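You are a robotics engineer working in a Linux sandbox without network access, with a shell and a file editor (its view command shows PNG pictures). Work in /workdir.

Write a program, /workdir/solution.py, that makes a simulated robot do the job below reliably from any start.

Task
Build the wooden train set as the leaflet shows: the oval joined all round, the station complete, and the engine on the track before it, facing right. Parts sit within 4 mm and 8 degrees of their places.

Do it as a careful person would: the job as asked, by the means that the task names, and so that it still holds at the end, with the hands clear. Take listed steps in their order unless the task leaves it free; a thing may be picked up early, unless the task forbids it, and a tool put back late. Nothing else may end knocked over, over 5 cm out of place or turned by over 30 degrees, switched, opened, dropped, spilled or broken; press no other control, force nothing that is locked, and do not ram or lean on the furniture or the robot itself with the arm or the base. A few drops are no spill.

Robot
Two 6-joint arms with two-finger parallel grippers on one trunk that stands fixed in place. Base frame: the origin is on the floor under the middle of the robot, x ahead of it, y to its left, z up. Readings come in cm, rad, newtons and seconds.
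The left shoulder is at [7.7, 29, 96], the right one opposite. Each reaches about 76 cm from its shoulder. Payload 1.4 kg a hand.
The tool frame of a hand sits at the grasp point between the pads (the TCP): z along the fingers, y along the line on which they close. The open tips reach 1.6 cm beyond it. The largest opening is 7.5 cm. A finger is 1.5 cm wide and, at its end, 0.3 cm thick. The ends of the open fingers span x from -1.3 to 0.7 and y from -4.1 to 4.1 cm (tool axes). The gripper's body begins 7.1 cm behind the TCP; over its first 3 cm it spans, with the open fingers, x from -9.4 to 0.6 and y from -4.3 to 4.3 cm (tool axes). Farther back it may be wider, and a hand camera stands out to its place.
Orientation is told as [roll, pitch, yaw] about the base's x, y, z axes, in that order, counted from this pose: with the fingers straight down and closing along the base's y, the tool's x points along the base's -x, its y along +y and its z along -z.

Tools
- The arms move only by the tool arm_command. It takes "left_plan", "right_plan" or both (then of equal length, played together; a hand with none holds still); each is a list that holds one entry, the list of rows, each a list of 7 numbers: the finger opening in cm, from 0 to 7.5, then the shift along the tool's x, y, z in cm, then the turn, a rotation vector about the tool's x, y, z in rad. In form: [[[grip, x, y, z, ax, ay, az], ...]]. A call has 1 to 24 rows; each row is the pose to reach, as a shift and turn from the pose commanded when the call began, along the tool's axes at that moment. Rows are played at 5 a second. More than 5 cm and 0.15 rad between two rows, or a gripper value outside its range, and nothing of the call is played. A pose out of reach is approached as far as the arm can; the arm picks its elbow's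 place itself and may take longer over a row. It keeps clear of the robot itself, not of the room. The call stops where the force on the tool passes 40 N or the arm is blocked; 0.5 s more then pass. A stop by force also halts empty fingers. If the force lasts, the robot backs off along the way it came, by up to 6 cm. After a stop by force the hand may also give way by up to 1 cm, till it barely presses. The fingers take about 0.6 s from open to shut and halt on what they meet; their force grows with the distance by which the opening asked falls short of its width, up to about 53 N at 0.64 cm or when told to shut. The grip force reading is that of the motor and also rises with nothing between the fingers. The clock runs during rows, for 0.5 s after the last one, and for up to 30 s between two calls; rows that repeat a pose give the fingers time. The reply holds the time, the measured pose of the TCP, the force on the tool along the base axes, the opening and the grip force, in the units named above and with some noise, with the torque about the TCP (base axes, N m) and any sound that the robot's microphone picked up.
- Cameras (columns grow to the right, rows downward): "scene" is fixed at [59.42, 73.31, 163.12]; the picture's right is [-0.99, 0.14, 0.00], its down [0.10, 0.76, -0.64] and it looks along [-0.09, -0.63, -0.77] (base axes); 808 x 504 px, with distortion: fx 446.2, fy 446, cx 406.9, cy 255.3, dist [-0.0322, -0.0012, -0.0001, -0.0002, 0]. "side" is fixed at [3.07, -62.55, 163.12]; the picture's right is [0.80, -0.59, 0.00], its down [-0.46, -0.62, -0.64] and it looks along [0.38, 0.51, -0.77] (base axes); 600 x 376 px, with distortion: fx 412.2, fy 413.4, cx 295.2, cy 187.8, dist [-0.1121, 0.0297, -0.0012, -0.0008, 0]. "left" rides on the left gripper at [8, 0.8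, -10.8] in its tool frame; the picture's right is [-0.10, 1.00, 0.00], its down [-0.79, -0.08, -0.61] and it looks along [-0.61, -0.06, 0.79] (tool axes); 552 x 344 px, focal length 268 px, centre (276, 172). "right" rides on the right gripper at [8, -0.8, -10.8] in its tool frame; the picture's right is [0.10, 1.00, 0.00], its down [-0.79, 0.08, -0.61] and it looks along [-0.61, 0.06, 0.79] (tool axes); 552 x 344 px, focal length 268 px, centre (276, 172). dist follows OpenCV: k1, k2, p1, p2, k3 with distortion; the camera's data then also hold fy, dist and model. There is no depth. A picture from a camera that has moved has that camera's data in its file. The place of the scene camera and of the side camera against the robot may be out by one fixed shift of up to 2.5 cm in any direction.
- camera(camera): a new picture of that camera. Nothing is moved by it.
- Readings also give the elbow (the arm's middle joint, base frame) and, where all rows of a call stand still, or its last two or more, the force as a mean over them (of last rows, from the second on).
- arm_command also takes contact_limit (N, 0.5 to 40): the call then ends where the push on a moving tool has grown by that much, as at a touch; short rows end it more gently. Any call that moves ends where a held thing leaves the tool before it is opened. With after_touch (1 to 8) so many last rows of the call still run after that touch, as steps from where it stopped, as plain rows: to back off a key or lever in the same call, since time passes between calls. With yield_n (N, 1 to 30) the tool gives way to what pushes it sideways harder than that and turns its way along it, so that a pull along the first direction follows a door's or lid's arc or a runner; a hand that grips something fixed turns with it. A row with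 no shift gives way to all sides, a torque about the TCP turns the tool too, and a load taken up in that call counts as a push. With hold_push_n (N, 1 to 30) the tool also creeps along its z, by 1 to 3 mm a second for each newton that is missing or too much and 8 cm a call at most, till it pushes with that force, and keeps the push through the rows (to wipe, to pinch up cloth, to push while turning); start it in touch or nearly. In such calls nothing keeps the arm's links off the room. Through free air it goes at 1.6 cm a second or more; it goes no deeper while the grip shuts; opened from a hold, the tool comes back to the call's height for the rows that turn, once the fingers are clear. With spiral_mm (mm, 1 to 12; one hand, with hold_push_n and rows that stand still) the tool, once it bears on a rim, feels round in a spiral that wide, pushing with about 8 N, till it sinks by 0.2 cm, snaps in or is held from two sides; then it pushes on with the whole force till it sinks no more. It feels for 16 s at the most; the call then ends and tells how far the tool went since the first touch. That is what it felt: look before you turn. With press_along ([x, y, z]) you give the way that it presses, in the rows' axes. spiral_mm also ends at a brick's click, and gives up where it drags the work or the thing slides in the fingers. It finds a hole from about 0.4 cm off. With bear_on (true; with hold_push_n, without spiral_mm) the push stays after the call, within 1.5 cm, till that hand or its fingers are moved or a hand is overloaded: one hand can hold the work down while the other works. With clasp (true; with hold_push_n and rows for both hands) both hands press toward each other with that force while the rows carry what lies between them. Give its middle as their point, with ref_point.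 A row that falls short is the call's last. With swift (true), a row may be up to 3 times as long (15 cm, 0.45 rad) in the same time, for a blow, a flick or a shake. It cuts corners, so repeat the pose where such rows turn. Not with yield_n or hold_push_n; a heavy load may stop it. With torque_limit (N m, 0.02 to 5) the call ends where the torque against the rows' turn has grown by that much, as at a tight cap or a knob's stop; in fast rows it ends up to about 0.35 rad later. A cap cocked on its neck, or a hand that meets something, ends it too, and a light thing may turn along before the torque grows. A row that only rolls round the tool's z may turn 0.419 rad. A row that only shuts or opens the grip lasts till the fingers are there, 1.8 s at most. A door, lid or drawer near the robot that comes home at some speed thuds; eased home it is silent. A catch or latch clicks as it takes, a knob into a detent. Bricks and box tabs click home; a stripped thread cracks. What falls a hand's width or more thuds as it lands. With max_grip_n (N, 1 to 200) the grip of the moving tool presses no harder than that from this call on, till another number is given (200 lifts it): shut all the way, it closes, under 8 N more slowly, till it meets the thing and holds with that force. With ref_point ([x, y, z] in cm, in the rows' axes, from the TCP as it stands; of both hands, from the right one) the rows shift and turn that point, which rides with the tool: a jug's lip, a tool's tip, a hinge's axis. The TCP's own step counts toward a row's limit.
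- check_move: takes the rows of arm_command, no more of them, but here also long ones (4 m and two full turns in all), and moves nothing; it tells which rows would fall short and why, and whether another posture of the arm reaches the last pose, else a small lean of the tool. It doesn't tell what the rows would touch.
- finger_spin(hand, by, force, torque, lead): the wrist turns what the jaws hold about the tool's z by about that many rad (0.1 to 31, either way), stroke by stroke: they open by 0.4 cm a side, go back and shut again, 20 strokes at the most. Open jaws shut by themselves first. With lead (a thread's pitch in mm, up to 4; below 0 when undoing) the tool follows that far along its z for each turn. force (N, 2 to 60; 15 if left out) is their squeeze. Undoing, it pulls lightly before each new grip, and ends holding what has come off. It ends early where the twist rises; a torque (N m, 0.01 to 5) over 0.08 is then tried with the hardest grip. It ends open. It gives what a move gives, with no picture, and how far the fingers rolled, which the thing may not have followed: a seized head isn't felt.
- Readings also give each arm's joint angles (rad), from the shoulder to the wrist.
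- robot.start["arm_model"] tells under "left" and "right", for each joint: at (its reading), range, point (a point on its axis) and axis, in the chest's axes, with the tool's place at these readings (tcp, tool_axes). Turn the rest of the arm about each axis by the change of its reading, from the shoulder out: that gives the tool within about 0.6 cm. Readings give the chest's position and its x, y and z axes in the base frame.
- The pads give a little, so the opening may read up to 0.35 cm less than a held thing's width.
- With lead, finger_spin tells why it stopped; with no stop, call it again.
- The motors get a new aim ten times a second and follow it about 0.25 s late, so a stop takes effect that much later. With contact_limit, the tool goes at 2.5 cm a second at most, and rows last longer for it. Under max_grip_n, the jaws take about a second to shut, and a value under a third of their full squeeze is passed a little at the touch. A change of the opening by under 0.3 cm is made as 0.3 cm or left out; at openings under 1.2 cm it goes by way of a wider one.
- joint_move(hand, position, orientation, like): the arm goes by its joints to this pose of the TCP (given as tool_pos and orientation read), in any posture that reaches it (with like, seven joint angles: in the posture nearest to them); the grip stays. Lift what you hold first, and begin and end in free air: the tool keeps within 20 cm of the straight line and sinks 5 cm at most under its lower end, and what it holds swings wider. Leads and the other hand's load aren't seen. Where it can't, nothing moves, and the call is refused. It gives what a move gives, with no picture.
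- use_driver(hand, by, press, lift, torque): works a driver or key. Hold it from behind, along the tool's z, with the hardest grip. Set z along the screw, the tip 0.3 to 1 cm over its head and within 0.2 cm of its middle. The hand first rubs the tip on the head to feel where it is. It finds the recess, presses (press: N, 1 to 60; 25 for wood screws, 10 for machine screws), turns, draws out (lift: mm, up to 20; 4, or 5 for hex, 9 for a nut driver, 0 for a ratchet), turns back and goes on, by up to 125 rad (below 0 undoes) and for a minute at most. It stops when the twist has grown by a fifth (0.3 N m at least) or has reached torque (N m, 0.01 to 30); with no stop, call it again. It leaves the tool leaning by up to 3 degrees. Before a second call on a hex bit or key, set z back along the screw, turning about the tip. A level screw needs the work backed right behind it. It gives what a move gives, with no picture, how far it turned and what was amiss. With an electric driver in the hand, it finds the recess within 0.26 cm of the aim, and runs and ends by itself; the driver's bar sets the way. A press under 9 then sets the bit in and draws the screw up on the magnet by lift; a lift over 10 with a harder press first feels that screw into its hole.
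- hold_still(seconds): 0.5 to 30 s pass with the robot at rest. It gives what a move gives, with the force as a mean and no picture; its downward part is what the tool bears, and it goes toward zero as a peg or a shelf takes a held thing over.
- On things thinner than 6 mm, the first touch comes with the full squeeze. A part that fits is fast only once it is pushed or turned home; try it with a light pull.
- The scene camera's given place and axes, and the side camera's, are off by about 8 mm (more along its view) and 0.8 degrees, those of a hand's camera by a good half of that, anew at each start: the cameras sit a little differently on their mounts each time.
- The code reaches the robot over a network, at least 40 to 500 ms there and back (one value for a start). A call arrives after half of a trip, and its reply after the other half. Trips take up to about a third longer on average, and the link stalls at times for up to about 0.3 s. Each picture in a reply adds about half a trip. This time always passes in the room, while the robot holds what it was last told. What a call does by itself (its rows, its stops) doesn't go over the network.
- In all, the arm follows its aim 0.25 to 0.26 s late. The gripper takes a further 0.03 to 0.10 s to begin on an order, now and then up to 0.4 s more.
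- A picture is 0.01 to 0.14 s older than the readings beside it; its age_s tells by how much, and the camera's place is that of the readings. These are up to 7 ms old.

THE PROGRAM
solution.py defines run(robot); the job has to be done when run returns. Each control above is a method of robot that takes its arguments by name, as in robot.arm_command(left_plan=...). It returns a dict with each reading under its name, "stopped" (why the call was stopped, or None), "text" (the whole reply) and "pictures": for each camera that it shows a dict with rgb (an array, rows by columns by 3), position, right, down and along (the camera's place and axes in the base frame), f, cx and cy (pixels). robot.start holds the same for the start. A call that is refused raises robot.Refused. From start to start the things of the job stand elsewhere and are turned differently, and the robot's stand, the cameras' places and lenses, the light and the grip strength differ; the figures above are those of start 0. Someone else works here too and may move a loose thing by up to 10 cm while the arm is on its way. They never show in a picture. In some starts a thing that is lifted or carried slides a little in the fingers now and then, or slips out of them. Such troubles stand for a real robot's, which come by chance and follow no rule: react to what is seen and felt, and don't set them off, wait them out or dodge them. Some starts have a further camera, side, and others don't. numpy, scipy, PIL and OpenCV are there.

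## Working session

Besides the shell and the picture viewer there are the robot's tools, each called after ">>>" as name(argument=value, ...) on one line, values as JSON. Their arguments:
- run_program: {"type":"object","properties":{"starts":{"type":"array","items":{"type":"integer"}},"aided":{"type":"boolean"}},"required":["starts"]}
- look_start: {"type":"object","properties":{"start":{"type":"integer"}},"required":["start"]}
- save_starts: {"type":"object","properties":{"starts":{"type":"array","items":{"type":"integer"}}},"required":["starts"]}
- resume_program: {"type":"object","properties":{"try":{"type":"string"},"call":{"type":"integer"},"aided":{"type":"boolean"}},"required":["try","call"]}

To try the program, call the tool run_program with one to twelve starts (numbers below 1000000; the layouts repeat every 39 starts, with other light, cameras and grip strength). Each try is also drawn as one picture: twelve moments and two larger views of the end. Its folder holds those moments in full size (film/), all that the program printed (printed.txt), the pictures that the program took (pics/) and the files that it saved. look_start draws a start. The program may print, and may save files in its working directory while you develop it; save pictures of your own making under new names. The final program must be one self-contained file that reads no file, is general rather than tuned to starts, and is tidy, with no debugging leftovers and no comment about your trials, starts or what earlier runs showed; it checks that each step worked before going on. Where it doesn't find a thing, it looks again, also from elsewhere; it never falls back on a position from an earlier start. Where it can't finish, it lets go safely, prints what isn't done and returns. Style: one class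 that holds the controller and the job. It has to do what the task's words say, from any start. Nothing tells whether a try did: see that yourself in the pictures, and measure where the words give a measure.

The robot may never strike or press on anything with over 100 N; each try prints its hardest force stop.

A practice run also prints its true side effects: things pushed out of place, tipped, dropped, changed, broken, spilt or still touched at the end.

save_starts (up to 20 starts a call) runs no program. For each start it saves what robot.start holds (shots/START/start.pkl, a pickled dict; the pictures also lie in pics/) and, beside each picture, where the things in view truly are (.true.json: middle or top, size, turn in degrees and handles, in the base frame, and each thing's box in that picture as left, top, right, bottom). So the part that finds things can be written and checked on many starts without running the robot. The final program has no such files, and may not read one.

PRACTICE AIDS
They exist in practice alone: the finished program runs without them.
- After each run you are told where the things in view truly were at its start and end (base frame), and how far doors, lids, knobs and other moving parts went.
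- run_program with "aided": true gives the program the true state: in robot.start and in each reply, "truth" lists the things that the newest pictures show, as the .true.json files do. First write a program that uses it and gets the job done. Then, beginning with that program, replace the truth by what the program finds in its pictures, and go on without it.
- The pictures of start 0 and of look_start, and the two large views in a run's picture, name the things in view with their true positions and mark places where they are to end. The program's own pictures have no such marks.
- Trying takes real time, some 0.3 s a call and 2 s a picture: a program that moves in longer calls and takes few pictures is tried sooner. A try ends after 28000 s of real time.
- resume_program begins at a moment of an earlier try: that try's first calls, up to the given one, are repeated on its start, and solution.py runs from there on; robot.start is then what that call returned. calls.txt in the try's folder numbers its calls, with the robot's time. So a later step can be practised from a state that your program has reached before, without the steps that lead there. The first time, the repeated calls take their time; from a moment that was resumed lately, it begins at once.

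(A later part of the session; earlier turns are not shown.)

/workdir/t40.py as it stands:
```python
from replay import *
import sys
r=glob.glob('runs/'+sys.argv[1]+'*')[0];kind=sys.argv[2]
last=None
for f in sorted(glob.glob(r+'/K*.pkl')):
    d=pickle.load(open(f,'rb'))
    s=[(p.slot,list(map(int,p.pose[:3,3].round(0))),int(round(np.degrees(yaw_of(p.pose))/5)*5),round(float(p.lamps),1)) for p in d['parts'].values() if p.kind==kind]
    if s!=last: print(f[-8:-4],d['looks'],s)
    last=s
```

View /workdir/v/a.png

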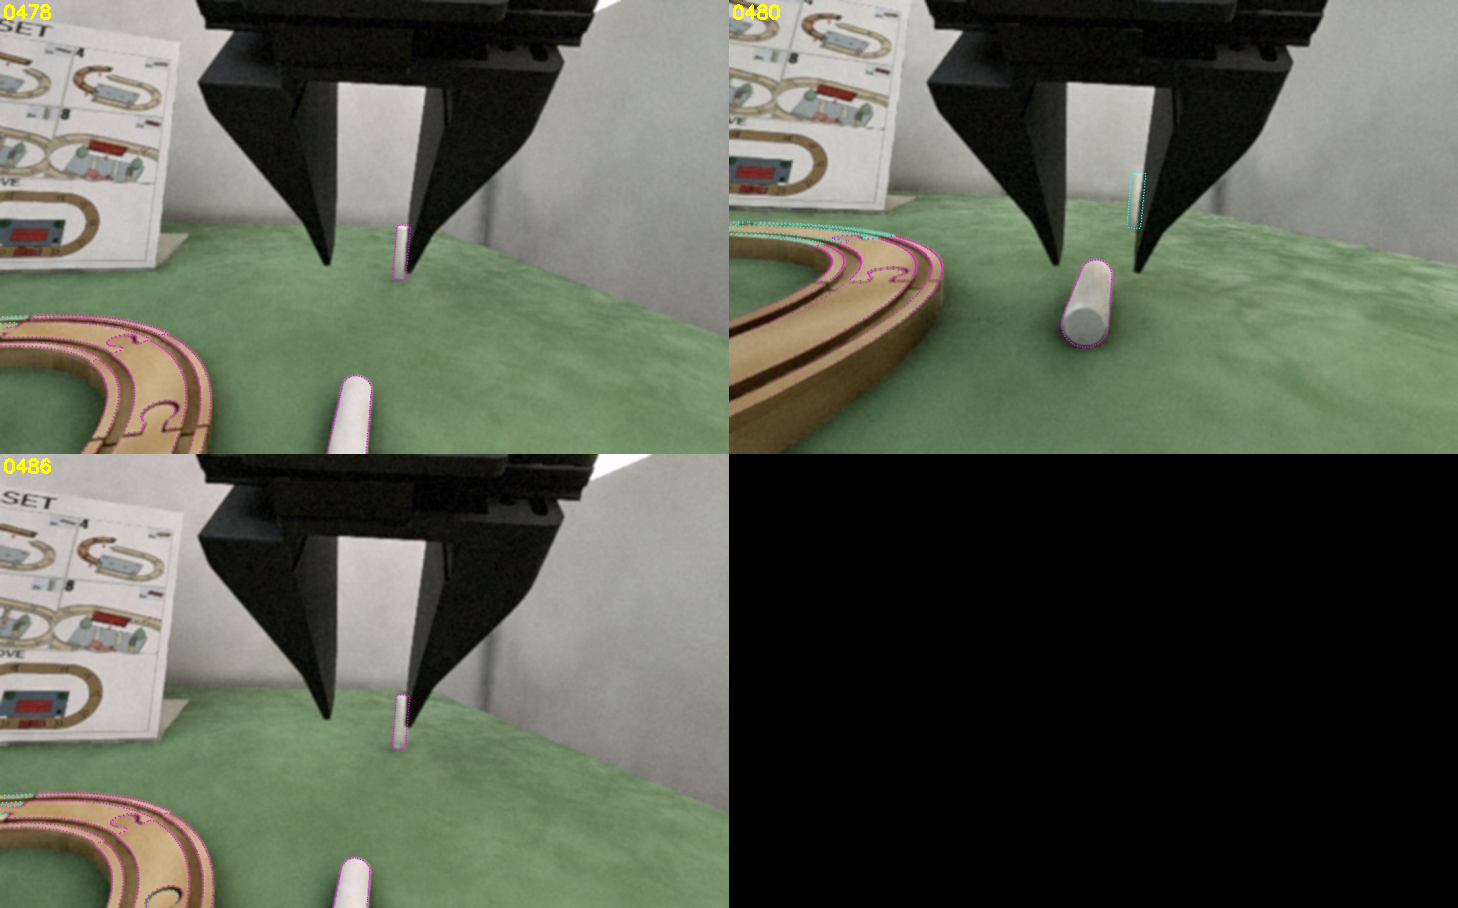

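```bash
cd /workdir && python3 t40.py 042_start136 post | head -24 | cut -c1-130; grep -n "step\|aside\|drag" runs/042_start136/log.txt | cut -c1-80 | head -12
```

```text
0005 0 []
0011 3 [(7, [34, -6, 0], 40, 0.0)]
0013 4 [(7, [34, -6, 0], 40, 0.0), (10, [82, 22, 0], -5, 0.0)]
0015 5 [(7, [33, -6, 0], 40, 0.0), (10, [83, 22, 0], -5, 0.0)]
0018 6 [(7, [34, -6, 0], 40, 0.0), (10, [83, 22, 0], -5, 0.0)]
0020 7 [(7, [33, -7, 0], 35, 0.0), (10, [82, 20, 0], -5, 0.0)]
0022 8 [(7, [32, -7, 0], 35, 0.0), (10, [82, 20, 0], -10, 0.0)]
0024 9 [(7, [32, -7, 0], 35, 0.0), (10, [82, 20, 0], -10, 0.0), (14, [78, -16, 0], 10, 0.0)]
0028 11 [(7, [32, -7, 0], 35, 0.0), (10, [82, 20, 0], -10, 0.0), (14, [78, -16, 0], 10, 0.0), (18, [60, -44, 0], -15, 0.0)]
0035 14 [(7, [32, -7, 0], 35, 0.0), (14, [78, -16, 0], 10, 0.0), (18, [60, -44, 0], -15, 0.0)]
0039 16 [(7, [32, -7, 0], 35, 0.0), (18, [60, -44, 0], -15, 0.0)]
0041 17 [(7, [32, -7, 0], 35, 0.0), (18, [61, -44, 0], -10, 0.0)]
0043 18 [(7, [32, -7, 0], 35, 0.0), (18, [60, -44, 0], -10, 0.0)]
0049 19 [(7, [32, -7, 3], 30, 0.0), (18, [60, -44, 0], -10, 0.0)]
0051 20 [(7, [35, -30, 2], 55, 0.0), (18, [61, -44, 0], -10, 0.0)]
0055 21 [(7, [35, -30, 0], 55, 0.0), (18, [60, -44, 0], -10, 0.0)]
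0057 22 [(7, [35, -30, 0], 55, 0.0), (18, [61, -44, 0], -10, 0.0)]
0083 30 [(7, [35, -30, 0], 55, 0.0), (18, [61, -44, 1], -10, 0.0)]
0099 37 [(7, [35, -30, 0], 55, 0.0), (18, [60, -43, 1], -10, 0.0)]
0127 48 [(7, [35, -30, 0], 55, 0.0), (18, [61, -44, 0], -10, 0.0)]
0205 77 [(18, [61, -44, 0], -10, 0.0), (7, [41, -33, 0], 160, 0.0)]
0358 132 [(18, [61, -44, 0], -10, 0.0), (7, [41, -33, 0], 160, 0.0), (10, [33, 65, 0], 50, 0.0)]
0374 137 [(18, [61, -44, 0], -10, 0.0), (7, [41, -33, 0], 160, 0.0), (10, [35, 65, 0], 50, 0.0)]
0470 171 [(18, [61, -44, 0], -10, 0.0), (7, [41, -33, 0], 155, 0.0), (10, [35, 65, 0], 50, 0.0)]
6:[39 t=64] aside post [32.32 -7.05] 1.11
10:[55 t=81] step 0 station [53.29 -5.1 ] 0.8 True 0.0
14:[71 t=103] step 1 curve [ 29.86 -23.85] 1.56 True 0.0
24:[96 t=128] step 2 curve [ 43.81 -24.74] 0.35 True 0.0
34:[123 t=155] step 3 curve [ 53.63 -19.43] 0.73 True 0.0
49:[158 t=184] step 4 curve [32.32 23.81] 1.51 False 0.0
53:[176 t=207] step 4 curve [33.79  8.81] 0.5 True 0.0
62:[201 t=236] step 5 straight [ 34.32 -43.5 ] 0.9 True 0.0
70:[224 t=260] step 6 curve [44.69 24.25] 0.99 True 0.0
79:[248 t=288] step 7 curve [53.47 23.83] 0.69 True 0.0
88:[270 t=310] step 8 curve [58.47 43.72] 2.72 False 0.0
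92:[287 t=330] step 8 curve [53.57 35.39] 0.47 True 0.0
```

```bash
cd /workdir && ls && wc -l src/* solution.py && cat build.py && cat ed.py
```

```text
D.npy
__pycache__
an1.py
an10.py
an2.py
an3.py
an4.py
an5.py
an6.py
an7.py
an8.py
an9.py
build.py
cl.py
col.py
col2.pkl
core.py
dev
dims.py
dv.py
ed.py
fing.pkl
kin.py
kin2.py
lc.py
lg.sh
lint.py
lv.py
lw.py
lz.py
miss0.pkl
miss1.pkl
mont.py
obs.pkl
obs.py
p1.py
p2.py
p3.py
pics
rect.py
replay.py
resume.txt
runs
shape.py
shots
side.py
solution.py
src
src_v1
src_v2
src_v3
src_v4
src_v5
src_v6
start0
t1.py
t10.py
t11.py
t12.py
t13.py
t14.py
t15.py
t16.py
t17.py
t18.py
t19.py
t2.py
t20.py
t21.py
t22.py
t23.py
t24.py
t25.py
t26.py
t27.py
t28.py
t29.py
t3.py
t30.py
t31.py
t32.py
t33.py
t34.py
t35.py
t36.py
t37.py
t38.py
t39.py
t4.py
t40.py
t41.py
t42.py
t43.py
t44.py
t45.py
t46.py
t47.py
t48.py
t49.py
t5.py
t50.py
t6.py
t7.py
t8.py
t9.py
tr.py
tr.sh
v
    90 src/10_head.py
   120 src/20_arm.py
   270 src/30_models.py
   374 src/40_vision.py
    68 src/45_leaflet.py
   473 src/50_class.py
   774 src/60_work.py
  2238 solution.py
  4407 total
import glob,sys,re
src=''.join(open(f).read() for f in sorted(glob.glob('/workdir/src/*.py')))
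open('/workdir/core.py','w').write(src)
if len(sys.argv)>1:
    if sys.argv[1]=='final': open('/workdir/solution.py','w').write(''.join(l for l in src.splitlines(True) if not l.rstrip().endswith('# dev')))
    else: open('/workdir/solution.py','w').write(src+'\n\n'+'\n\n'.join(open(f'/workdir/dev/{n}.py').read() for n in sys.argv[1:]))
class F:
    def __init__(s,n):
        import glob;s.p=glob.glob('/workdir/src/'+n+'*')[0];s.s=open(s.p).read()
    def rep(s,a,b):
        assert s.s.count(a)==1,(s.s.count(a),a);s.s=s.s.replace(a,b);open(s.p,'w').write(s.s);return s
    def between(s,a,b,new):
        """replace from the start of a up to the start of b"""
        assert s.s.count(a)==1,(s.s.count(a),a);i=s.s.index(a);j=s.s.index(b,i+1) if b else len(s.s);s.s=s.s[:i]+new+s.s[j:];open(s.p,'w').write(s.s);return s
```

```bash
cd /workdir && cat src/60_work*
```

```text
    def inspect(self, point, facing=(0, 0, 1)):
        """Has the better placed free hand look at a point that faces some way. It does so from a
        new side each time."""
        best = Record(cost=np.inf)
        for arm in [arm for arm in self.arms if not arm.held]:
            x, y, z, yaw, tilt = self.random.uniform((-32, -28, 12, -1.7, -0.2),
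                                                     (12, 28, 20, 1.7, 0.7), (1500, 5)).T
            x, y = x + point[0], y + point[1]
            tools = (shift(x, y, z) @ turn(2, yaw + np.arctan2(y - arm.side * SHOULDER[1], x))
                     @ turn(1, -tilt) @ DOWN)
            cameras = tools @ inverse(self.tool(arm)) @ self.camera(arm)
            local = carry(inverse(cameras), [point])[:, 0]
            pixels = arm.view.focal * local[:, :2] / np.maximum(local[:, 2:], 1) + arm.view.centre
            hidden = grow(np.pad(arm.view.hidden[1:-1, 1:-1], 1, constant_values=True), 45)
            costs = (2 * np.linalg.norm(local, axis=1) - (cameras[:, :3, 3] - point) @ facing
                     + 0.3 * np.maximum(0, -arm.side * y))
            joints = self.joints_for(arm, tools)
            able = ((joint_room(joints) > 0.15) & (body_room(arm.side, joints) > 2.4)
                    & ~lookup(hidden, pixels, True))
            able[able] = clearance(widen(self.walls, 3), tools[able], hand_points(arm.width)) > 0
            costs[~able] = np.inf
            if costs.min() < best.cost:
                best = Record(cost=costs.min(), arm=arm, tool=tools[costs.argmin()])
        if best.cost < np.inf:
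            self.travel(best.arm, best.tool)
            self.look(best.arm)

    def find_front(self, signal):
        """Looks at the signal from the side till it is plain which faces bear the lamps."""
        for face in range(4):
            if signal.lamps < 0.6 and self.known(signal):
                normal = -(signal.pose @ turn(2, face * PI / 2))[:3, 1]
                self.inspect(carry(signal.pose, [RED_LAMP])[0], 1.6 * normal)
                self.say("lamps", signal.lamps)  # dev

    def missing(self):
        kinds = [part.kind for part in self.parts.values()]
        return [kind for kind, shape in MODELS.items() if kinds.count(kind) < shape.count]

    def search(self):
        """Looks for missing parts: first where one was lost or something showed, then all over."""
        top = ~grow(~self.top, 10)
        grid = [np.array([x, y, 0.0]) for x in (28, 48, 66) for y in range(-54, 55, 18)]
        visited = self.losses[:-3:-1] * 2
        for point in visited:
            if self.missing():
                self.inspect(point)
        while self.missing():
            explained = widen(self.standing(), 2) > 0
            hints = [hint for hint in self.hints[::-1] if not explained[cells(hint)]]
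            points = [point for point in hints + grid if top[cells(point)] and point[0] < 84
                      and all(np.linalg.norm(point - other) > 7 for other in visited)]
            if not points:
                break
            visited.append(points[0])
            self.say("search", self.missing(), points[0])  # dev
            self.inspect(points[0])
        self.hints.clear()
        self.unfound = self.missing()

    # ---------------------------------------------------------------------------- room to move in

    def standing(self, parts=None):
        """A chart of the heights of some parts, or of all that are not in a hand."""
        if parts is None:
            parts = [part for part in self.parts.values() if not self.holder(part)]
        return relief((part.shape, part.pose) for part in parts)

    def others(self, part):
        return [other for other in self.parts.values() if other is not part]

    def obstacles(self, part):
        """Charts of what to keep off when moving a part, each with the price of not doing so."""
        loose = {other.slot for other in self.loose()}
        movable = with_headroom(
            self.standing([other for other in self.others(part) if other.slot in loose]))
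        fixed = self.standing([other for other in self.others(part) if other.slot not in loose])
        fixed = np.maximum(fixed, widen(self.walls, 0.5))
        everything = np.maximum(with_headroom(fixed), movable)
        return [(widen(fixed, 0.25), np.inf), (widen(movable, 0.5), BLOCKED),
                (widen(everything, 0.75), 1.0), (widen(everything, 1.5), 0.4)]

    def tool_costs(self, arm, tools, opening, obstacles, costs):
        """Adds to costs how awkward it is for a hand to come down to each of some poses."""
        costs = costs + np.zeros(tools.shape[:-2])
        for height in (0, 1.5):
            able = np.isfinite(costs)
            joints = self.joints_for(arm, shift(z=height) @ tools[able])
            snags = sum(abs(joints - snag).max(1) < 0.25 for snag in arm.snags)
            costs[able] += awkwardness(arm.side, joints) + 0.8 * snags
        able = np.isfinite(costs)
        points = carry(tools[able], hand_points(opening))
        under = cells(points)
        for chart, price in obstacles:
            costs[able] += np.where((points[..., 2] < chart[under]).any(-1), price, 0)
        return costs

    def seating_costs(self, arm, shape, poses, obstacles, costs=0.0):
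        """The same for each seat of a part and each plain grip. The camera should have a free view
        and look well down, but not straight along a part that stands tall."""
        plain = shape.grasps[0]
        tools = poses[:, None] @ plain.grips
        mouths = poses[:, None, None, :3, 3] + (0, 0, 2.0)
        lines = mouths + np.linspace(0.15, 0.8, 12)[:, None] * (carry(tools, [CAMERA]) - mouths)
        costs = (costs + 2 * (lines[..., 2] < obstacles[0][0][cells(lines)]).any(-1)
                 + 8 * np.maximum(np.arccos(-tools[..., 2, 2].clip(-1, 1)) - 0.4, 0)
                 + 12 * (shape.centre[2] > 2.9) * np.maximum(tools[..., 2, 0], 0))
        return self.tool_costs(arm, tools, plain.opening, obstacles, costs)

    def pick_costs(self, arm, part, way, obstacles):
        """The cost of each grip of a grasp, on a part where it lies."""
        poses, costs = part.pose @ way.swings, way.costs
        if way.skew:
            costs = costs + sum(np.where(clearance(chart, poses, part.shape.sole) < -0.1, price, 0)
                                for chart, price in obstacles)
            obstacles = obstacles + [(widen(self.standing([part]), 0.25), np.inf)]
        return self.tool_costs(arm, poses @ way.grips, way.opening, obstacles, costs)

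    def plan(self, part, goals, obstacles, extra=None):
        """The easiest way to take a part straight to its seat or, given an extra cost for each,
        to one of some spots."""
        shape, best, holder = part.shape, Record(cost=np.inf, part=part), self.holder(part)
        ways = shape.grasps[:1] if extra is None or holder else shape.grasps
        for way, arm in product(ways, [holder] if holder else self.arms):
            if holder:
                grips, costs = (inverse(part.pose) @ self.tool(arm))[None], np.zeros(1)
            else:
                grips, costs = way.grips, self.pick_costs(arm, part, way, obstacles)
            if extra is None and not holder:
                costs = self.seating_costs(arm, shape, goals, obstacles, costs)
            else:
                costs = costs + (0 if extra is None else extra[:, None])
                costs = self.tool_costs(arm, goals[:, None] @ grips, way.width + 1.4, obstacles,
                                        np.where(costs < best.cost, costs, np.inf))
            goal, grip = np.unravel_index(costs.argmin(), costs.shape)
            if costs[goal, grip] < best.cost:
                best = Record(cost=costs[goal, grip], part=part, arm=arm, goal=goals[goal], way=way,
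                              grip=grips[grip], swing=way.swings[grip])
        return best

    def stopovers(self, part, shape, goals, obstacles, aside):
        """Free spots for a part in some shape, and the costs of going on from them to one of some
        poses. A part that is put aside stays clear of the oval."""
        plain = shape.grasps[0]
        x, y, yaw = self.random.uniform((20, -55, -PI), (66, 55, PI), (4000, 3)).T
        if shape is MODELS["signal"]:
            yaw = yaw / 5 - PI / 2
        near = middle(part.shape, part.pose)[:2, None]
        x[:48], y[:48] = near
        x[48:200], y[48:200] = near + self.random.normal(0, 6, (2, 152))
        spots = flat(x, y, yaw) @ shift(*-shape.centre[:2])
        taken = np.max([widen(self.standing(self.others(part)), 2.25), widen(self.walls, 6),
                        grow(~self.top, 10)], axis=0)
        oval = widen(relief((step.shape, self.site @ step.pose) for step in OVAL), 3.5)
        spots = spots[clearance(taken, spots, shape.sole) >= 0][:400]
        inside = clearance(oval, spots, shape.sole) < 0
        onward = np.full(len(spots), 12.0)
        for arm in self.arms:
            costs = self.seating_costs(arm, shape, goals, obstacles, plain.costs).min(0)
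            easy = np.argsort(costs)[:24]
            costs = self.tool_costs(arm, spots[:, None] @ plain.grips[easy], plain.opening,
                                    obstacles, costs[easy])
            onward = np.minimum(onward, costs.min(1))
        ways = np.linalg.norm(spots[:, :3, 3] - part.pose[:3, 3], axis=1)
        return spots, onward + np.where(inside, np.inf if aside else 0.3, 0) + 0.02 * ways

    def plan_stopover(self, part, goals, obstacles, aside):
        """The best way to a free spot. A toppled part is stood up there or, failing that, laid so
        that it can be."""
        spots, extra = self.stopovers(part, MODELS[part.kind], goals, obstacles, aside)
        if part.shape is not MODELS[part.kind]:
            spots = spots @ inverse(part.shape.upright)
            lying, more = self.stopovers(part, part.shape, spots[-100:], obstacles, aside)
            spots, extra = np.vstack([spots, lying]), np.r_[extra, more + 2]
        return self.plan(part, spots, obstacles, extra)

    def blocker(self, plan, margin=0.5):
        """Another loose part that is in the way of a plan, if there is one."""
        part, way, swung = plan.part, plan.way, plan.part.pose @ plan.swing
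        points = [carry(plan.goal @ plan.grip, hand_points(way.width + 1.4))]
        if not plan.arm.held:
            points.append(carry(swung @ plan.grip, hand_points(way.opening)))
            if way.skew:
                points.append(carry(swung, part.shape.sole) + [0, 0, 0.1])
        for other in self.loose():
            chart = widen(with_headroom(self.standing([other])), margin)
            if other is not part and clearance(chart, np.eye(4), np.vstack(points)) < 0:
                return other
        return None

    def check_room(self, plan):
        """Fails if a part has turned up in the way of a plan."""
        blocker = self.blocker(plan, 0.0)
        if blocker:
            raise RuntimeError(f"the {blocker.kind} is in the way of the {plan.part.kind}")

    def squatters(self, shape, poses, margin):
        """The loose parts that lie within a margin of where a shape is to go."""
        room = widen(relief((shape, pose) for pose in poses), margin) > 0
        return [part for part in self.loose()
                if not self.holder(part) and (room & (self.standing([part]) > 0)).any()]

    def reachable(self, arm, tools):
        """Joint readings for poses of the tool, or as near to them as the arm and the trunk allow.
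        High over the table the arm is not stretched full."""
        joints = self.joints_for(arm, shift(np.arange(0, 6, 0.25)[:, None]) @ tools)
        first = np.minimum(body_room(arm.side, joints), BODY_GAP).argmax(0)
        joints = joints[first, np.arange(len(tools))]
        lack = (STIFF_ELBOW - joints[:, 2]).clip(0) * np.interp(tools[:, 2, 3], (5.5, 7.5), (0, 1))
        joints += np.outer(lack, (0, -0.5, 1, -0.5, 0, 0))
        return joints.clip(JOINT_LOW + 0.02, JOINT_HIGH - 0.02)

    def straight_path(self, arm, start, goal):
        twist = twist_to(goal, start)
        count = int(max(np.linalg.norm(twist[3:]) / 2.5, np.linalg.norm(twist[:3]) / 0.12)) + 1
        return list(self.reachable(arm, np.array(
            [nudge(start, share * twist) for share in np.arange(1, count + 1) / count])))

    def glide(self, arm, tool, pace=1.0):
        self.follow(arm, self.straight_path(arm, self.tool(arm), tool), pace)

    def travel(self, arm, goal):
        """Takes a hand up, over whatever is in the way and down to a pose. A load stays low."""
        if not np.allclose(goal, self.tool(arm, self.lookout(arm, 0))):
            self.park(self.arms[arm is self.arms[0]])
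        start, points = self.tool(arm), hand_points(arm.width)
        if arm.held:
            points = np.vstack([points, carry(inverse(start) @ arm.held.pose, arm.held.shape.sole)])
        chart = widen(np.maximum(self.standing() + 1.5, self.walls), 2.0)
        best = Record(cost=np.inf)
        for level, inward in product((3.5, 5.5, 9, 11.5, 15)[0 if arm.held else 2:], (0, 7, 14)):
            ends = [shift(z=max(0, level - carry(tool, points)[:, 2].min())) @ tool
                    for tool in (start, goal)]
            near = [drawn_in(arm.side, tool, inward) for tool in ends]
            way = self.reachable(arm, np.array([ends[0], *near, ends[1]]))
            joints = np.vstack([np.linspace(way[i], way[i + 1], count)
                                for i, count in enumerate((5, 30, 5))])
            tools = self.base(arm) @ tool_at(arm.side, joints + self.joint_errors(arm, arm.joints))
            hits = (clearance(chart, tools, points) < 0) | (body_room(arm.side, joints) < 0.6)
            cost = hits.sum() + 0.02 * (level + inward)
            if cost < best.cost:
                best = Record(cost=cost, ends=ends, way=list(way[1:] if inward else way[3:]))
        self.say("travel hits", best.cost) if best.cost > 1 else None  # dev
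        self.follow(arm, self.straight_path(arm, start, best.ends[0]) + best.way
                    + self.straight_path(arm, best.ends[1], goal))

    def park(self, arm):
        home = self.lookout(arm, 0)
        if abs(arm.joints - home).max() > 0.1:
            self.travel(arm, self.tool(arm, home))

    # ------------------------------------------------------------------------- taking and setting

    def sight(self, arm, part, roughly=False):
        """Looks, and fails unless the picture shows a part. Roughly, its paint will do, as far as
        nothing screens it, since edges are lost in a very flat view. It then counts as doubtful."""
        view = self.look(arm, False)
        shape, pose = part.shape, part.pose
        if part.seen == self.looks:
            return
        if roughly and self.known(part):
            screens = self.screens(view, shape, pose, part)
            share = 1 if arm.held else in_sight(view, carry(pose, shape.points), screens).mean()
< truncated lines 265-472 >
...re."""
        station, ray = self.occupants[0], part.pose[:3, 3] - self.camera(self.holder(part))[:3, 3]
        if station:
            self.covariance[np.ix_(part.rows[3:], part.rows[3:])] += 0.01 ** 2 * np.outer(ray, ray)
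            twists = np.eye(STATES)[part.rows[5:]] - np.eye(STATES)[station.rows[5:]]
            gap = PLATFORM_TOP - 0.05 - (inverse(station.pose) @ part.pose)[2, 3:]
            information = np.linalg.inv(variances(0.08))
            self.measure(twists, 0, information, information @ gap)

    def settle(self, arm, step):
        """Shifts the held piece of track within its joints to just where the leaflet has it."""
        part, lead = arm.held, np.zeros(2)
        for attempt in range(5):
            closing = step is OVAL[-1] and not self.tallies["touch", step.index]
            goal = self.seat(step) if closing else self.site @ step.pose
            off = misfit(part.shape, part.pose, goal)
            self.note("settle", arm, part, goal)  # dev
            if off.side < 0.08 + 0.015 * attempt and off.height < 0.3:
                break
            lead += 0.5 * (goal - part.pose)[:2, 3] * (attempt > 0)
            self.glide(arm, self.holding_at(arm, shift(*lead, 0.12) @ goal), 0.5)
            self.jostle(part)
            self.sight(arm, part)

    # ---------------------------------------------------------------------------------- the steps

    def choose_site(self):
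        """Picks the place for the station, facing the robot, where the oval is easiest to lay."""
        walls = [(widen(self.walls, 1.5), np.inf)]
        others = self.standing([part for part in self.parts.values() if part.kind != "station"])
        sites = [self.edge @ flat(max(4.0, 24 - self.edge[0, 3]) + x, y, -PI / 2)
                 for x in (0, 2) for y in range(-6, 7, 2)]
        costs = np.zeros(len(sites))
        for step in OVAL:
            shape, poses = step.shape, np.array(sites) @ step.pose
            plain = shape.grasps[0]
            tools = poses[:, None] @ plain.grips
            easiest = np.min([self.tool_costs(arm, tools, plain.opening, walls, plain.costs)
                              for arm in self.arms], (0, 2))
            taken = clearance(widen(others, 1.5), poses, shape.sole) < 0
            costs += np.minimum(easiest, 20) + 0.3 * taken
        self.site = sites[costs.argmin()]
        self.take_stock()

    def take_stock(self):
        """Finds the part that sits in the seat of each step. Once the station stands on its site,
        the site goes with it."""
        for step in STEPS:
            goals, before = [self.site @ step.pose], self.occupants[step.index - 1]
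            if step.track and before:
                goals.append(joined(step.kind, before.kind, before.pose))
            reach, twist = (1.2, 0.2) if step.track else (0.6, 0.7) if step.index else (3.5, 0.15)
            self.occupants[step.index] = None
            for part, goal in product(self.parts.values(), goals):
                if part.shape is step.shape and not self.holder(part):
                    off = misfit(part.shape, part.pose, goal)
                    if (off.side < reach and off.yaw < twist and off.tilt < 0.12
                            and off.height < max(0.18, 0.3 * step.entry)):
                        self.occupants[step.index] = part
            if self.occupants[0]:
                self.site = self.occupants[0].pose

    def loose(self):
        seated = {part.slot for part in self.occupants if part}
        return [part for part in self.parts.values() if part.slot not in seated]

    def seat(self, step):
        """Where the part of a step goes in, by what is known now of the parts that it joins."""
        pose = self.site @ step.pose
        if step.track:
            before, after = (self.occupants[(step.index + way) % len(OVAL)] for way in (-1, 1))
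            pose = joined(step.kind, before.kind, before.pose, ENTRY_SLACK) if before else pose
            if after:
                ends = np.array([(pose @ joint_centre(step.kind, sign))[:3, 3] for sign in (-1, 1)])
                socket = after.pose @ joint_centre(after.kind, -1) @ shift(-JOINT_SLACK)
                pose = laid_on(ends, np.array([ends[0], socket[:3, 3]])) @ pose
        elif step.kind == "roof":
            posts = [self.occupants[other.index] for other in STEPS if other.kind == "post"]
            if all(posts):
                tops = np.array([carry(post.pose, [[0, 0, 6.0]])[0] for post in posts])
                pose = laid_on(carry(self.site, np.c_[POST_HOLES, [0, 0]]), tops) @ pose
        return pose

    def put_aside(self, part, level=0):
        """Takes a loose part out of the way, after whatever is in its own way."""
        goals = np.vstack([alike(step.shape, self.site @ step.pose) for step in STEPS
                           if step.kind == part.kind and not self.occupants[step.index]]
                          or [[self.site]])
        plan = self.plan_stopover(part, goals, self.obstacles(part), part.kind != "station")
        self.say("aside", part.kind, part.pose[:2, 3], plan.cost)  # dev
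        if plan.cost == np.inf and not self.holder(part):
            return self.drag(part)
        if plan.cost == np.inf or level > 2:
            raise RuntimeError(f"the {part.kind} cannot be put aside")
        blocker = None if plan.arm.held else self.blocker(plan)
        return self.put_aside(blocker, level + 1) if blocker else self.set_down(plan)

    def choose_plan(self, step, parts):
        """The easiest way for one of some parts into a seat: direct, or by way of a stopover."""
        goals, obstacles = alike(step.shape, self.seat(step)), map(self.obstacles, parts)
        choices = list(zip(parts, obstacles))
        plan = min((self.plan(part, goals, around) for part, around in choices),
                   key=lambda plan: plan.cost)
        plan.direct = True
        for part, around in choices if plan.cost > 2.5 else ():
            detour = self.plan_stopover(part, goals, around, False)
            if detour.cost + 0.5 * plan.direct < plan.cost:
                plan, detour.direct = detour, False
        return plan

    def work_on(self, step):
        """Does a step, or the next thing that is needed for it."""
        held = [arm.held for arm in self.arms if arm.held]
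        if held and held[0].kind != step.kind:
            return self.put_aside(held[0])
        parts = held or [part for part in self.loose() if part.kind == step.kind]
        short = not held and step.kind in self.missing()
        if not parts or short and not self.tallies["search", step.index]:
            self.tallies["search", step.index] = 1
            self.search()
            if not parts and step.kind in self.missing():
                raise RuntimeError(f"the {step.kind} is not to be found")
            return None
        for part in parts:
            if part.shape is not step.shape:
                return self.put_aside(part)
        if step.kind == "signal" and not held:
            self.find_front(parts[0])
        squatters = self.squatters(step.shape, [self.seat(step)], 1.75 if step.index < 10 else 0)
        squatters.sort(key=lambda part: part.kind == step.kind)
        if squatters and (held or len(squatters) > 1 or squatters[0].kind != step.kind):
            return self.put_aside((held + squatters)[0])
        plan = self.choose_plan(step, squatters or parts)
        self.say("step", step.index, step.kind, plan.part.pose[:2, 3], plan.cost, plan.direct, plan.cost < 99 and plan.way.skew)  # dev
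        if plan.cost == np.inf:
            return self.put_aside(plan.part)
        arm, blocker = plan.arm, self.blocker(plan)
        if blocker:
            return self.put_aside(arm.held or blocker)
        if not plan.direct or not step.index:
            return self.set_down(plan)
        self.take(plan)
        self.travel(arm, self.holding_at(arm, shift(z=step.entry + 2.2) @ plan.goal))
        self.look(arm)
        self.check_room(plan)
        if self.occupants[step.index] or self.squatters(step.shape, [self.seat(step)], 0):
            raise RuntimeError(f"the seat of the {step.kind} is taken")
        self.insert(arm, step)
        self.release(arm, step)
        self.note("after", arm, plan.part, nearest_alike(step.shape, self.site @ step.pose, plan.part.pose))  # dev
        return None

    def stray(self):
        """The step whose piece of track has strayed farthest from its place, if it is too far."""
        worst, chosen = STRAY, None
        for step, part in zip(OVAL[1:], self.occupants[1:]):
            if part and self.tallies["touch", step.index] < 2:
                off = misfit(part.shape, part.pose, self.site @ step.pose)
                way = off.side + 0.05 if step is OVAL[-2] and not self.occupants[9] else off.middle
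                if way > worst:
                    worst, chosen = way, step
        return chosen

    def touch_up(self, step):
        """Grips a piece of track where it lies and shifts it back to its place."""
        part = self.occupants[step.index]
        self.tallies["touch", step.index] += 1
        plan = self.plan(part, part.pose[None], self.obstacles(part))
        self.say("touch up", step.index, plan.cost)  # dev
        if plan.cost < BLOCKED:
            self.pick(plan)
            self.sight(plan.arm, part)
            self.settle(plan.arm, step)
            self.release(plan.arm, step)

    def doubtful(self, step):
        """A point that needs a closer look before work goes on: the seat of a step that was done
        before, a part that was seen just once or not since it was let go, or a loose one that does
        not seem to stand on the table."""
        if step and self.tallies["done", step.index] and self.tallies["doubt", step.index] < 2:
            self.tallies["doubt", step.index] += 1
            return (self.site @ step.pose)[:3, 3]
        afloat = [part.slot for part in self.loose() if not part.resting]
        for part in list(self.parts.values()):
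            if (part.sightings < 2 or part.slot in afloat) and part.doubts < 2:
                part.doubts += 1
                return middle(part.shape, part.pose)
            if part.sightings < 2:
                self.forget(part)
        return None

    def review(self):
        """Looks over the whole oval, from both ends and from the front."""
        for x in (-12, 12):
            self.inspect(carry(self.site, [(x, 10, 0)])[0])
        signal = next((part for part in self.occupants if part and part.kind == "signal"), None)
        if signal:
            self.inspect(carry(signal.pose, [RED_LAMP])[0], -1.6 * self.site[:3, 1])

    def advance(self):
        """Does the next thing that is needed. Tells whether all is done and checked."""
        if self.site is None:
            self.survey()
        self.take_stock()
        step = next((step for step in STEPS if not self.occupants[step.index]), None)
        free = not any(arm.held for arm in self.arms)
        stage = step.index if step else len(STEPS)
        for index in range(stage):
            self.tallies["done", index], self.tallies["doubt", index] = 1, 0
        count, point = len(self.parts), self.doubtful(step) if free else None
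        if point is not None:
            self.say("doubt", stage, point)  # dev
            self.inspect(point)
        elif len(self.parts) < count:
            return False
        elif free and set(self.missing()) - set(self.unfound):
            self.search()
        elif free and stage in (len(OVAL), len(STEPS)) and not self.tallies["review", stage]:
            self.tallies["review", stage] = 1
            self.review()
            self.report()  # dev
        elif free and stage >= len(OVAL) - 1 and self.stray():
            self.tallies["review", len(STEPS)] = 0
            self.touch_up(self.stray())
        elif step:
            self.tallies["review", len(STEPS)] = 0
            self.work_on(step)
        elif not free:
            self.put_aside(next(arm.held for arm in self.arms if arm.held))
        else:
            return True
        return False

    def recover(self):
        """Brings both arms into a known state after something went wrong."""
        for arm in self.arms:
            if not arm.held and arm.opening == 0 and arm.width > 0.5:
                self.grip(arm, min(arm.width + 1.1, FULL_OPENING))
            tips = carry(self.tool(arm), [[0, 0, TIP]])[0, 2]
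            if tips > 15 and not arm.held:
                continue
            arm.snags.append(arm.joints)
            place = arm.held and arm.held.pose[:3, 3] * [1, 1, 0]
            self.glide(arm, shift(z=2.0 if arm.held else max(2, 10 - tips)) @ self.tool(arm))
            self.jump(arm, arm.joints)
            if arm.held and arm.width < max(arm.firm - 0.8, 0.5):
                self.say("lost", arm.held.kind, place)  # dev
                self.forget(arm.held)
                arm.held = None
                self.inspect(place)
            else:
                self.look(arm)

    def attempt(self, action, *arguments):
        """Runs an action; tells whether it went through, and what it gave."""
        try:
            return True, action(*arguments)
        except (RuntimeError, self.robot.Refused) as trouble:
            print("Setback:", trouble)
            return False, None

    def lower_here(self, arm):
        """Sets the held part on whatever is under it."""
        gap = clearance(self.standing(), arm.held.pose, arm.held.shape.points)
        self.glide(arm, shift(z=-gap) @ self.tool(arm), 0.3)
        self.release(arm)

    def wind_up(self):
        """Empties the hands, takes them clear, and tells what is not done."""
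        for arm in self.arms:
            if arm.held and not self.attempt(self.put_aside, arm.held)[0]:
                self.attempt(self.recover)
            if arm.held:
                self.attempt(self.lower_here, arm)
        for arm in self.arms:
            if not self.attempt(self.park, arm)[0]:
                self.attempt(self.recover)
        undone = [step.kind for step in STEPS if not self.occupants[step.index]]
        print("Not in place: " + ", ".join(undone) if undone else "The train set is built.")

    def carry_on(self):
        """Works through the leaflet till it is done, or till setbacks come with no progress."""
        setbacks = record = 0
        for _ in range(200):
            self.save()  # dev
            through, done = self.attempt(self.advance)
            if not through:
                setbacks += 1
                any(self.attempt(self.recover)[0] for _ in range(3))
            if sum(map(bool, self.occupants)) > record:
                setbacks, record = 0, sum(map(bool, self.occupants))
            if done or setbacks > 7:
                break
        self.wind_up()

    def build(self):
        for arm in self.arms:
            self.find_mount(arm)
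        self.carry_on()


def run(robot):
    TrainBuilder(robot).build()
```

```bash
cd /workdir && sed -n 255,480p src/60_work*
```

```text
    def sight(self, arm, part, roughly=False):
        """Looks, and fails unless the picture shows a part. Roughly, its paint will do, as far as
        nothing screens it, since edges are lost in a very flat view. It then counts as doubtful."""
        view = self.look(arm, False)
        shape, pose = part.shape, part.pose
        if part.seen == self.looks:
            return
        if roughly and self.known(part):
            screens = self.screens(view, shape, pose, part)
            share = 1 if arm.held else in_sight(view, carry(pose, shape.points), screens).mean()
            overlap = match_template(view, shape, pose, view.labels == shape.key, 3)[0]
            if overlap > 0.8 * (share - 0.3):
                part.sightings = 1
                return
        if not arm.held:
            self.forget(part)
        raise RuntimeError(f"the {part.kind} is not where it was expected")

    def confirm(self, part, planned):
        """Fails if a part has turned out to be far from the pose that a plan was made for."""
        turned, moved = np.linalg.norm(twist_to(part.pose, planned).reshape(2, 3), axis=1)
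        if not self.known(part) or moved > 2 or turned > 0.3:
            raise RuntimeError(f"the {part.kind} is not where it was expected")

    def holding_at(self, arm, pose):
        """The pose of the tool that brings the part it holds to a pose."""
        return pose @ inverse(arm.held.pose) @ self.tool(arm)

    def pick(self, plan):
        """Closes the fingers on the part of a plan, looking on the way down."""
        arm, part, shape, planned = plan.arm, plan.part, plan.part.shape, plan.part.pose.copy()
        grip, arm.opening = plan.swing @ plan.grip, plan.way.opening
        top = carry(part.pose, shape.points)[:, 2].max()
        tips = carry(part.pose @ grip, [[0, 0, TIP]])[0, 2]
        self.travel(arm, shift(z=max(SAFE_LEVEL, top + 2.5) - tips) @ part.pose @ grip)
        self.look(arm)
        self.confirm(part, planned)
        self.check_room(plan)
        self.glide(arm, shift(z=top + 0.8 - tips) @ part.pose @ grip)
        self.sight(arm, part, roughly=True)
        self.confirm(part, planned)
        for height in (top + 0.3 - tips, 0.0):
            goal = shift(z=height) @ part.pose @ grip
            for _ in range(3):
                if np.linalg.norm(twist_to(goal, self.tool(arm))[3:]) > 0.17:
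                    self.glide(arm, goal)
            off = twist_to(goal, self.tool(arm))
            if abs(off[3:] @ goal[:3, 1]) > 0.35 or np.linalg.norm(off[3:]) > 0.8:
                raise RuntimeError(f"the fingers do not get round the {part.kind}")
        self.note("grip", arm, part, self.tool(arm) @ inverse(grip))  # dev
        self.grip(arm, 0.0)
        if abs(arm.width - plan.way.width + 0.1) > 0.5:
            raise RuntimeError(f"the fingers did not close on the {part.kind} as they should")
        part.pose = part.pose @ plan.swing
        self.loosen(part, slide=abs(plan.way.skew))
        self.clamp(arm, part, plan.grip)

    def clamp(self, arm, part, grip):
        """Takes in that the fingers have centred a part and turned it square to them."""
        tool = self.tool(arm)
        self.loosen(part, 0.02, 0.1, 0.2, 0.02)
        select = block_diag(tool[:3, [0, 2]].T, tool[:3, 1])
        own = frame_twists(shift(*part.pose[:3, 3]), tool[:3, 3]) @ np.eye(STATES)[part.rows]
        gap = select @ twist_to(tool, part.pose @ grip)
        information = np.linalg.inv(variances(0.015, 0.025, 0.06))
        self.measure(select @ (own - self.tool_twists(arm, tool[:3, 3])), 0, information,
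                     information @ gap)
        arm.held, arm.firm, part.resting = part, arm.width, False

    def take(self, plan):
        """Gets the part of a plan into the hand and clear of the table."""
        if not plan.arm.held:
            self.pick(plan)
            self.glide(plan.arm, shift(z=HOVER) @ self.tool(plan.arm), 0.4)
            self.look(plan.arm, False)
            self.note("lifted", plan.arm, plan.part, self.tool(plan.arm) @ inverse(plan.grip))  # dev

    def release(self, arm, step=None):
        """Leaves the held part on the table or in the seat of a step: opens the fingers a little
        and takes them up."""
        part, arm.held = arm.held, None
        self.grip(arm, min(arm.width + 1.1, FULL_OPENING))
        top = carry(part.pose, part.shape.points)[:, 2].max()
        tips = carry(self.tool(arm), [[0, 0, TIP]])[0, 2]
        if step and step.entry == HOLE_DEPTH and self.occupants[0]:
            station = self.occupants[0]
            part.pose = shift(*(station.pose @ step.pose)[:3, 3]) @ turn(2, yaw_of(part.pose))
            self.remap(part.rows, frame_twists(shift(*station.pose[:3, 3]), part.pose[:3, 3])
                       @ np.eye(STATES)[station.rows])
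            self.loosen(part, 0.015, 0.04, 0.03, 0.02)
        else:
            part.pose = shift(z=(step.pose[2, 3] if step else 0) - part.pose[2, 3]) @ part.pose
            self.loosen(part, 0.02, 0.02, 0.08, 0.15)
        part.sightings, part.doubts = 1, 0
        self.losses.append(part.pose[:3, 3])
        self.jostle(part)
        self.glide(arm, shift(z=top + 1.5 - tips) @ self.tool(arm), 0.4)
        self.take_stock()
        self.look(arm)

    def jostle(self, part):
        """Allows for a part having pushed its neighbours a little."""
        for other in self.others(part):
            if np.linalg.norm(other.pose[:3, 3] - part.pose[:3, 3]) < 20:
                self.loosen(other, 0, 0.003 if other.kind == "station" else 0.006, 0.04)

    def set_down(self, plan):
        """Carries out a plan that ends with its part standing on the table."""
        arm, part, goal = plan.arm, plan.part, plan.goal
        self.take(plan)
        if goal[2, 2] < 0.5:
            goal, part.pose = goal @ part.shape.upright, part.pose @ part.shape.upright
            part.shape = MODELS[part.kind]
        self.travel(arm, self.holding_at(arm, shift(z=2.0) @ goal))
        self.look(arm)
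        self.check_room(plan)
        if self.squatters(part.shape, [goal], 0.5):
            raise RuntimeError(f"the spot for the {part.kind} is taken")
        for heights in ([0.7, 0.35, 0.05, -0.2], [-0.2], [-0.2]):
            tools = self.holding_at(arm, shift(z=heights) @ goal)
            self.follow(arm, self.reachable(arm, tools), 0.3)
            if carry(part.pose, part.shape.sole)[:, 2].min() < 0.1:
                break
        self.note("down", arm, part, goal)  # dev
        self.release(arm)

    def plan_drag(self, part):
        """The easiest way to draw a part along with shut fingers: hooked behind it or, failing
        that, pressed on its top."""
        obstacles, chart, best = self.obstacles(part), self.standing([part]), Record(cost=np.inf)
        tops = carry(part.pose, np.vstack([part.shape.centre, part.shape.grasps[0].sites]))
        tops[:, 2] = chart[cells(tops)]
        ways = np.vstack([length * turn(2, np.arange(24) * PI / 12)[:, :3, 0] for length in DRAGS])
        swept = [shift(*share * ways.T) @ part.pose for share in (0.35, 0.7, 1)]
        crowding = sum(np.where(clearance(other, poses, part.shape.sole) < -0.1, price, 0)
                       for (other, price), poses in product(obstacles, swept))
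        obstacles.append((np.full(GRID, 0.7), np.inf))
        for arm in self.arms:
            ease = np.linalg.norm((tops[0] + ways)[:, :2] - (38, 20 * arm.side), axis=1)
            choice = (ease + crowding).argmin()
            way = ways[choice]
            behind = tops[0] - np.outer(np.arange(0, 12, CELL), way / np.linalg.norm(way))
            hook = behind[(chart[cells(behind)] < tops[0, 2] - 0.5).argmax() + 2] - (0, 0, 0.2)
            spots = self.random.integers(len(tops), size=40000)
            yaw, tilt, roll = self.random.uniform((-PI, 0, -PI), (PI, 1.45, PI), (len(spots), 3)).T
            tools = (shift(*np.vstack([hook, tops[1:]])[spots].T) @ turn(2, yaw)
                     @ shift(0.4 * tilt, 0, 0.3) @ turn(1, -tilt) @ turn(2, roll) @ DOWN
                     @ shift(z=-TIP))
            costs = crowding[choice] + tilt + 3 * (spots > 0)
            for pose in (np.eye(4), shift(*way)):
                costs = self.tool_costs(arm, pose @ tools, 0.0, obstacles, costs)
            if costs.min() < best.cost:
                best = Record(cost=costs.min(), arm=arm, way=way, tool=tools[costs.argmin()])
                best.hook = spots[costs.argmin()] == 0  # dev
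        return best

    def drag(self, part):
        """Draws a part that no grip reaches to an easier place."""
        plan, planned = self.plan_drag(part), part.pose.copy()
        self.say("drag", part.kind, plan.cost, plan.cost < 99 and (plan.way, plan.hook))  # dev
        if plan.cost == np.inf:
            self.forget(part)
            raise RuntimeError(f"the {part.kind} is out of reach")
        arm, touch = plan.arm, inverse(part.pose) @ plan.tool
        self.grip(arm, 0.0)
        self.travel(arm, shift(z=HOVER) @ plan.tool)
        self.sight(arm, part, roughly=True)
        self.confirm(part, planned)
        for height, pace in ((0.8, 1.0), (-0.7, 0.3)):
            self.glide(arm, shift(z=height) @ part.pose @ touch, pace)
        self.glide(arm, shift(*plan.way - (0, 0, 0.7)) @ part.pose @ touch, 0.2)
        self.glide(arm, shift(z=HOVER) @ self.tool(arm), 0.4)
        self.forget(part)
        self.inspect(middle(part.shape, planned) + 0.7 * plan.way)

    def insert(self, arm, step):
        """Steers the held part into the mouth of its seat. Where it lands on the rim, it is lifted
        again and set on anew; after some tries from higher up and all round the seat."""
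        part, lead, aside = arm.held, np.zeros(2), np.zeros(2)

        def seat():
            return nearest_alike(part.shape, self.seat(step), part.pose)

        def over(height):
            above = shift(*lead + aside, max(step.entry + height, -0.15))
            return self.holding_at(arm, above @ seat())

        def lower(*heights):
            tools = np.array([over(height) for height in heights])
            self.follow(arm, self.reachable(arm, tools), 0.2)
            self.jostle(part)

        def below(height):
            self.note("peck", arm, part, seat())  # dev
            return misfit(part.shape, part.pose, seat()).height < height

        self.glide(arm, over(0.6))
        self.sight(arm, part)
        self.note("hover", arm, part, seat())  # dev
        for attempt in range(12):
            aside = (0.07 + 0.008 * attempt) * (attempt > 3) * turn(2, 2.4 * attempt)[:2, 0]
            lower(0.35 if attempt < 3 else 0.6, 0.2, -0.1, -0.4, -0.65)
            self.sight(arm, part, roughly=True)
            if below(max(step.entry - 0.3, step.entry / 2)):
                if step.track:
                    return self.settle(arm, step)
                lower(-0.9, -step.entry - 0.05)
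                self.look(arm, False)
                if below(0.15 + step.entry / 4):
                    return None
            if step.entry == HOLE_DEPTH and misfit(part.shape, part.pose, seat()).side < 0.3:
                self.feel_rim(part)
            lead = np.clip(lead + 0.4 * (aside + (seat() - part.pose)[:2, 3]), -0.35, 0.35)
        raise RuntimeError(f"the {part.kind} does not go into its seat")

    def feel_rim(self, part):
        """Takes in that a dowel stands on the rim of its hole, which tells how deep it is in the
        picture."""
        station, ray = self.occupants[0], part.pose[:3, 3] - self.camera(self.holder(part))[:3, 3]
        if station:
            self.covariance[np.ix_(part.rows[3:], part.rows[3:])] += 0.01 ** 2 * np.outer(ray, ray)
            twists = np.eye(STATES)[part.rows[5:]] - np.eye(STATES)[station.rows[5:]]
            gap = PLATFORM_TOP - 0.05 - (inverse(station.pose) @ part.pose)[2, 3:]
            information = np.linalg.inv(variances(0.08))
            self.measure(twists, 0, information, information @ gap)
```

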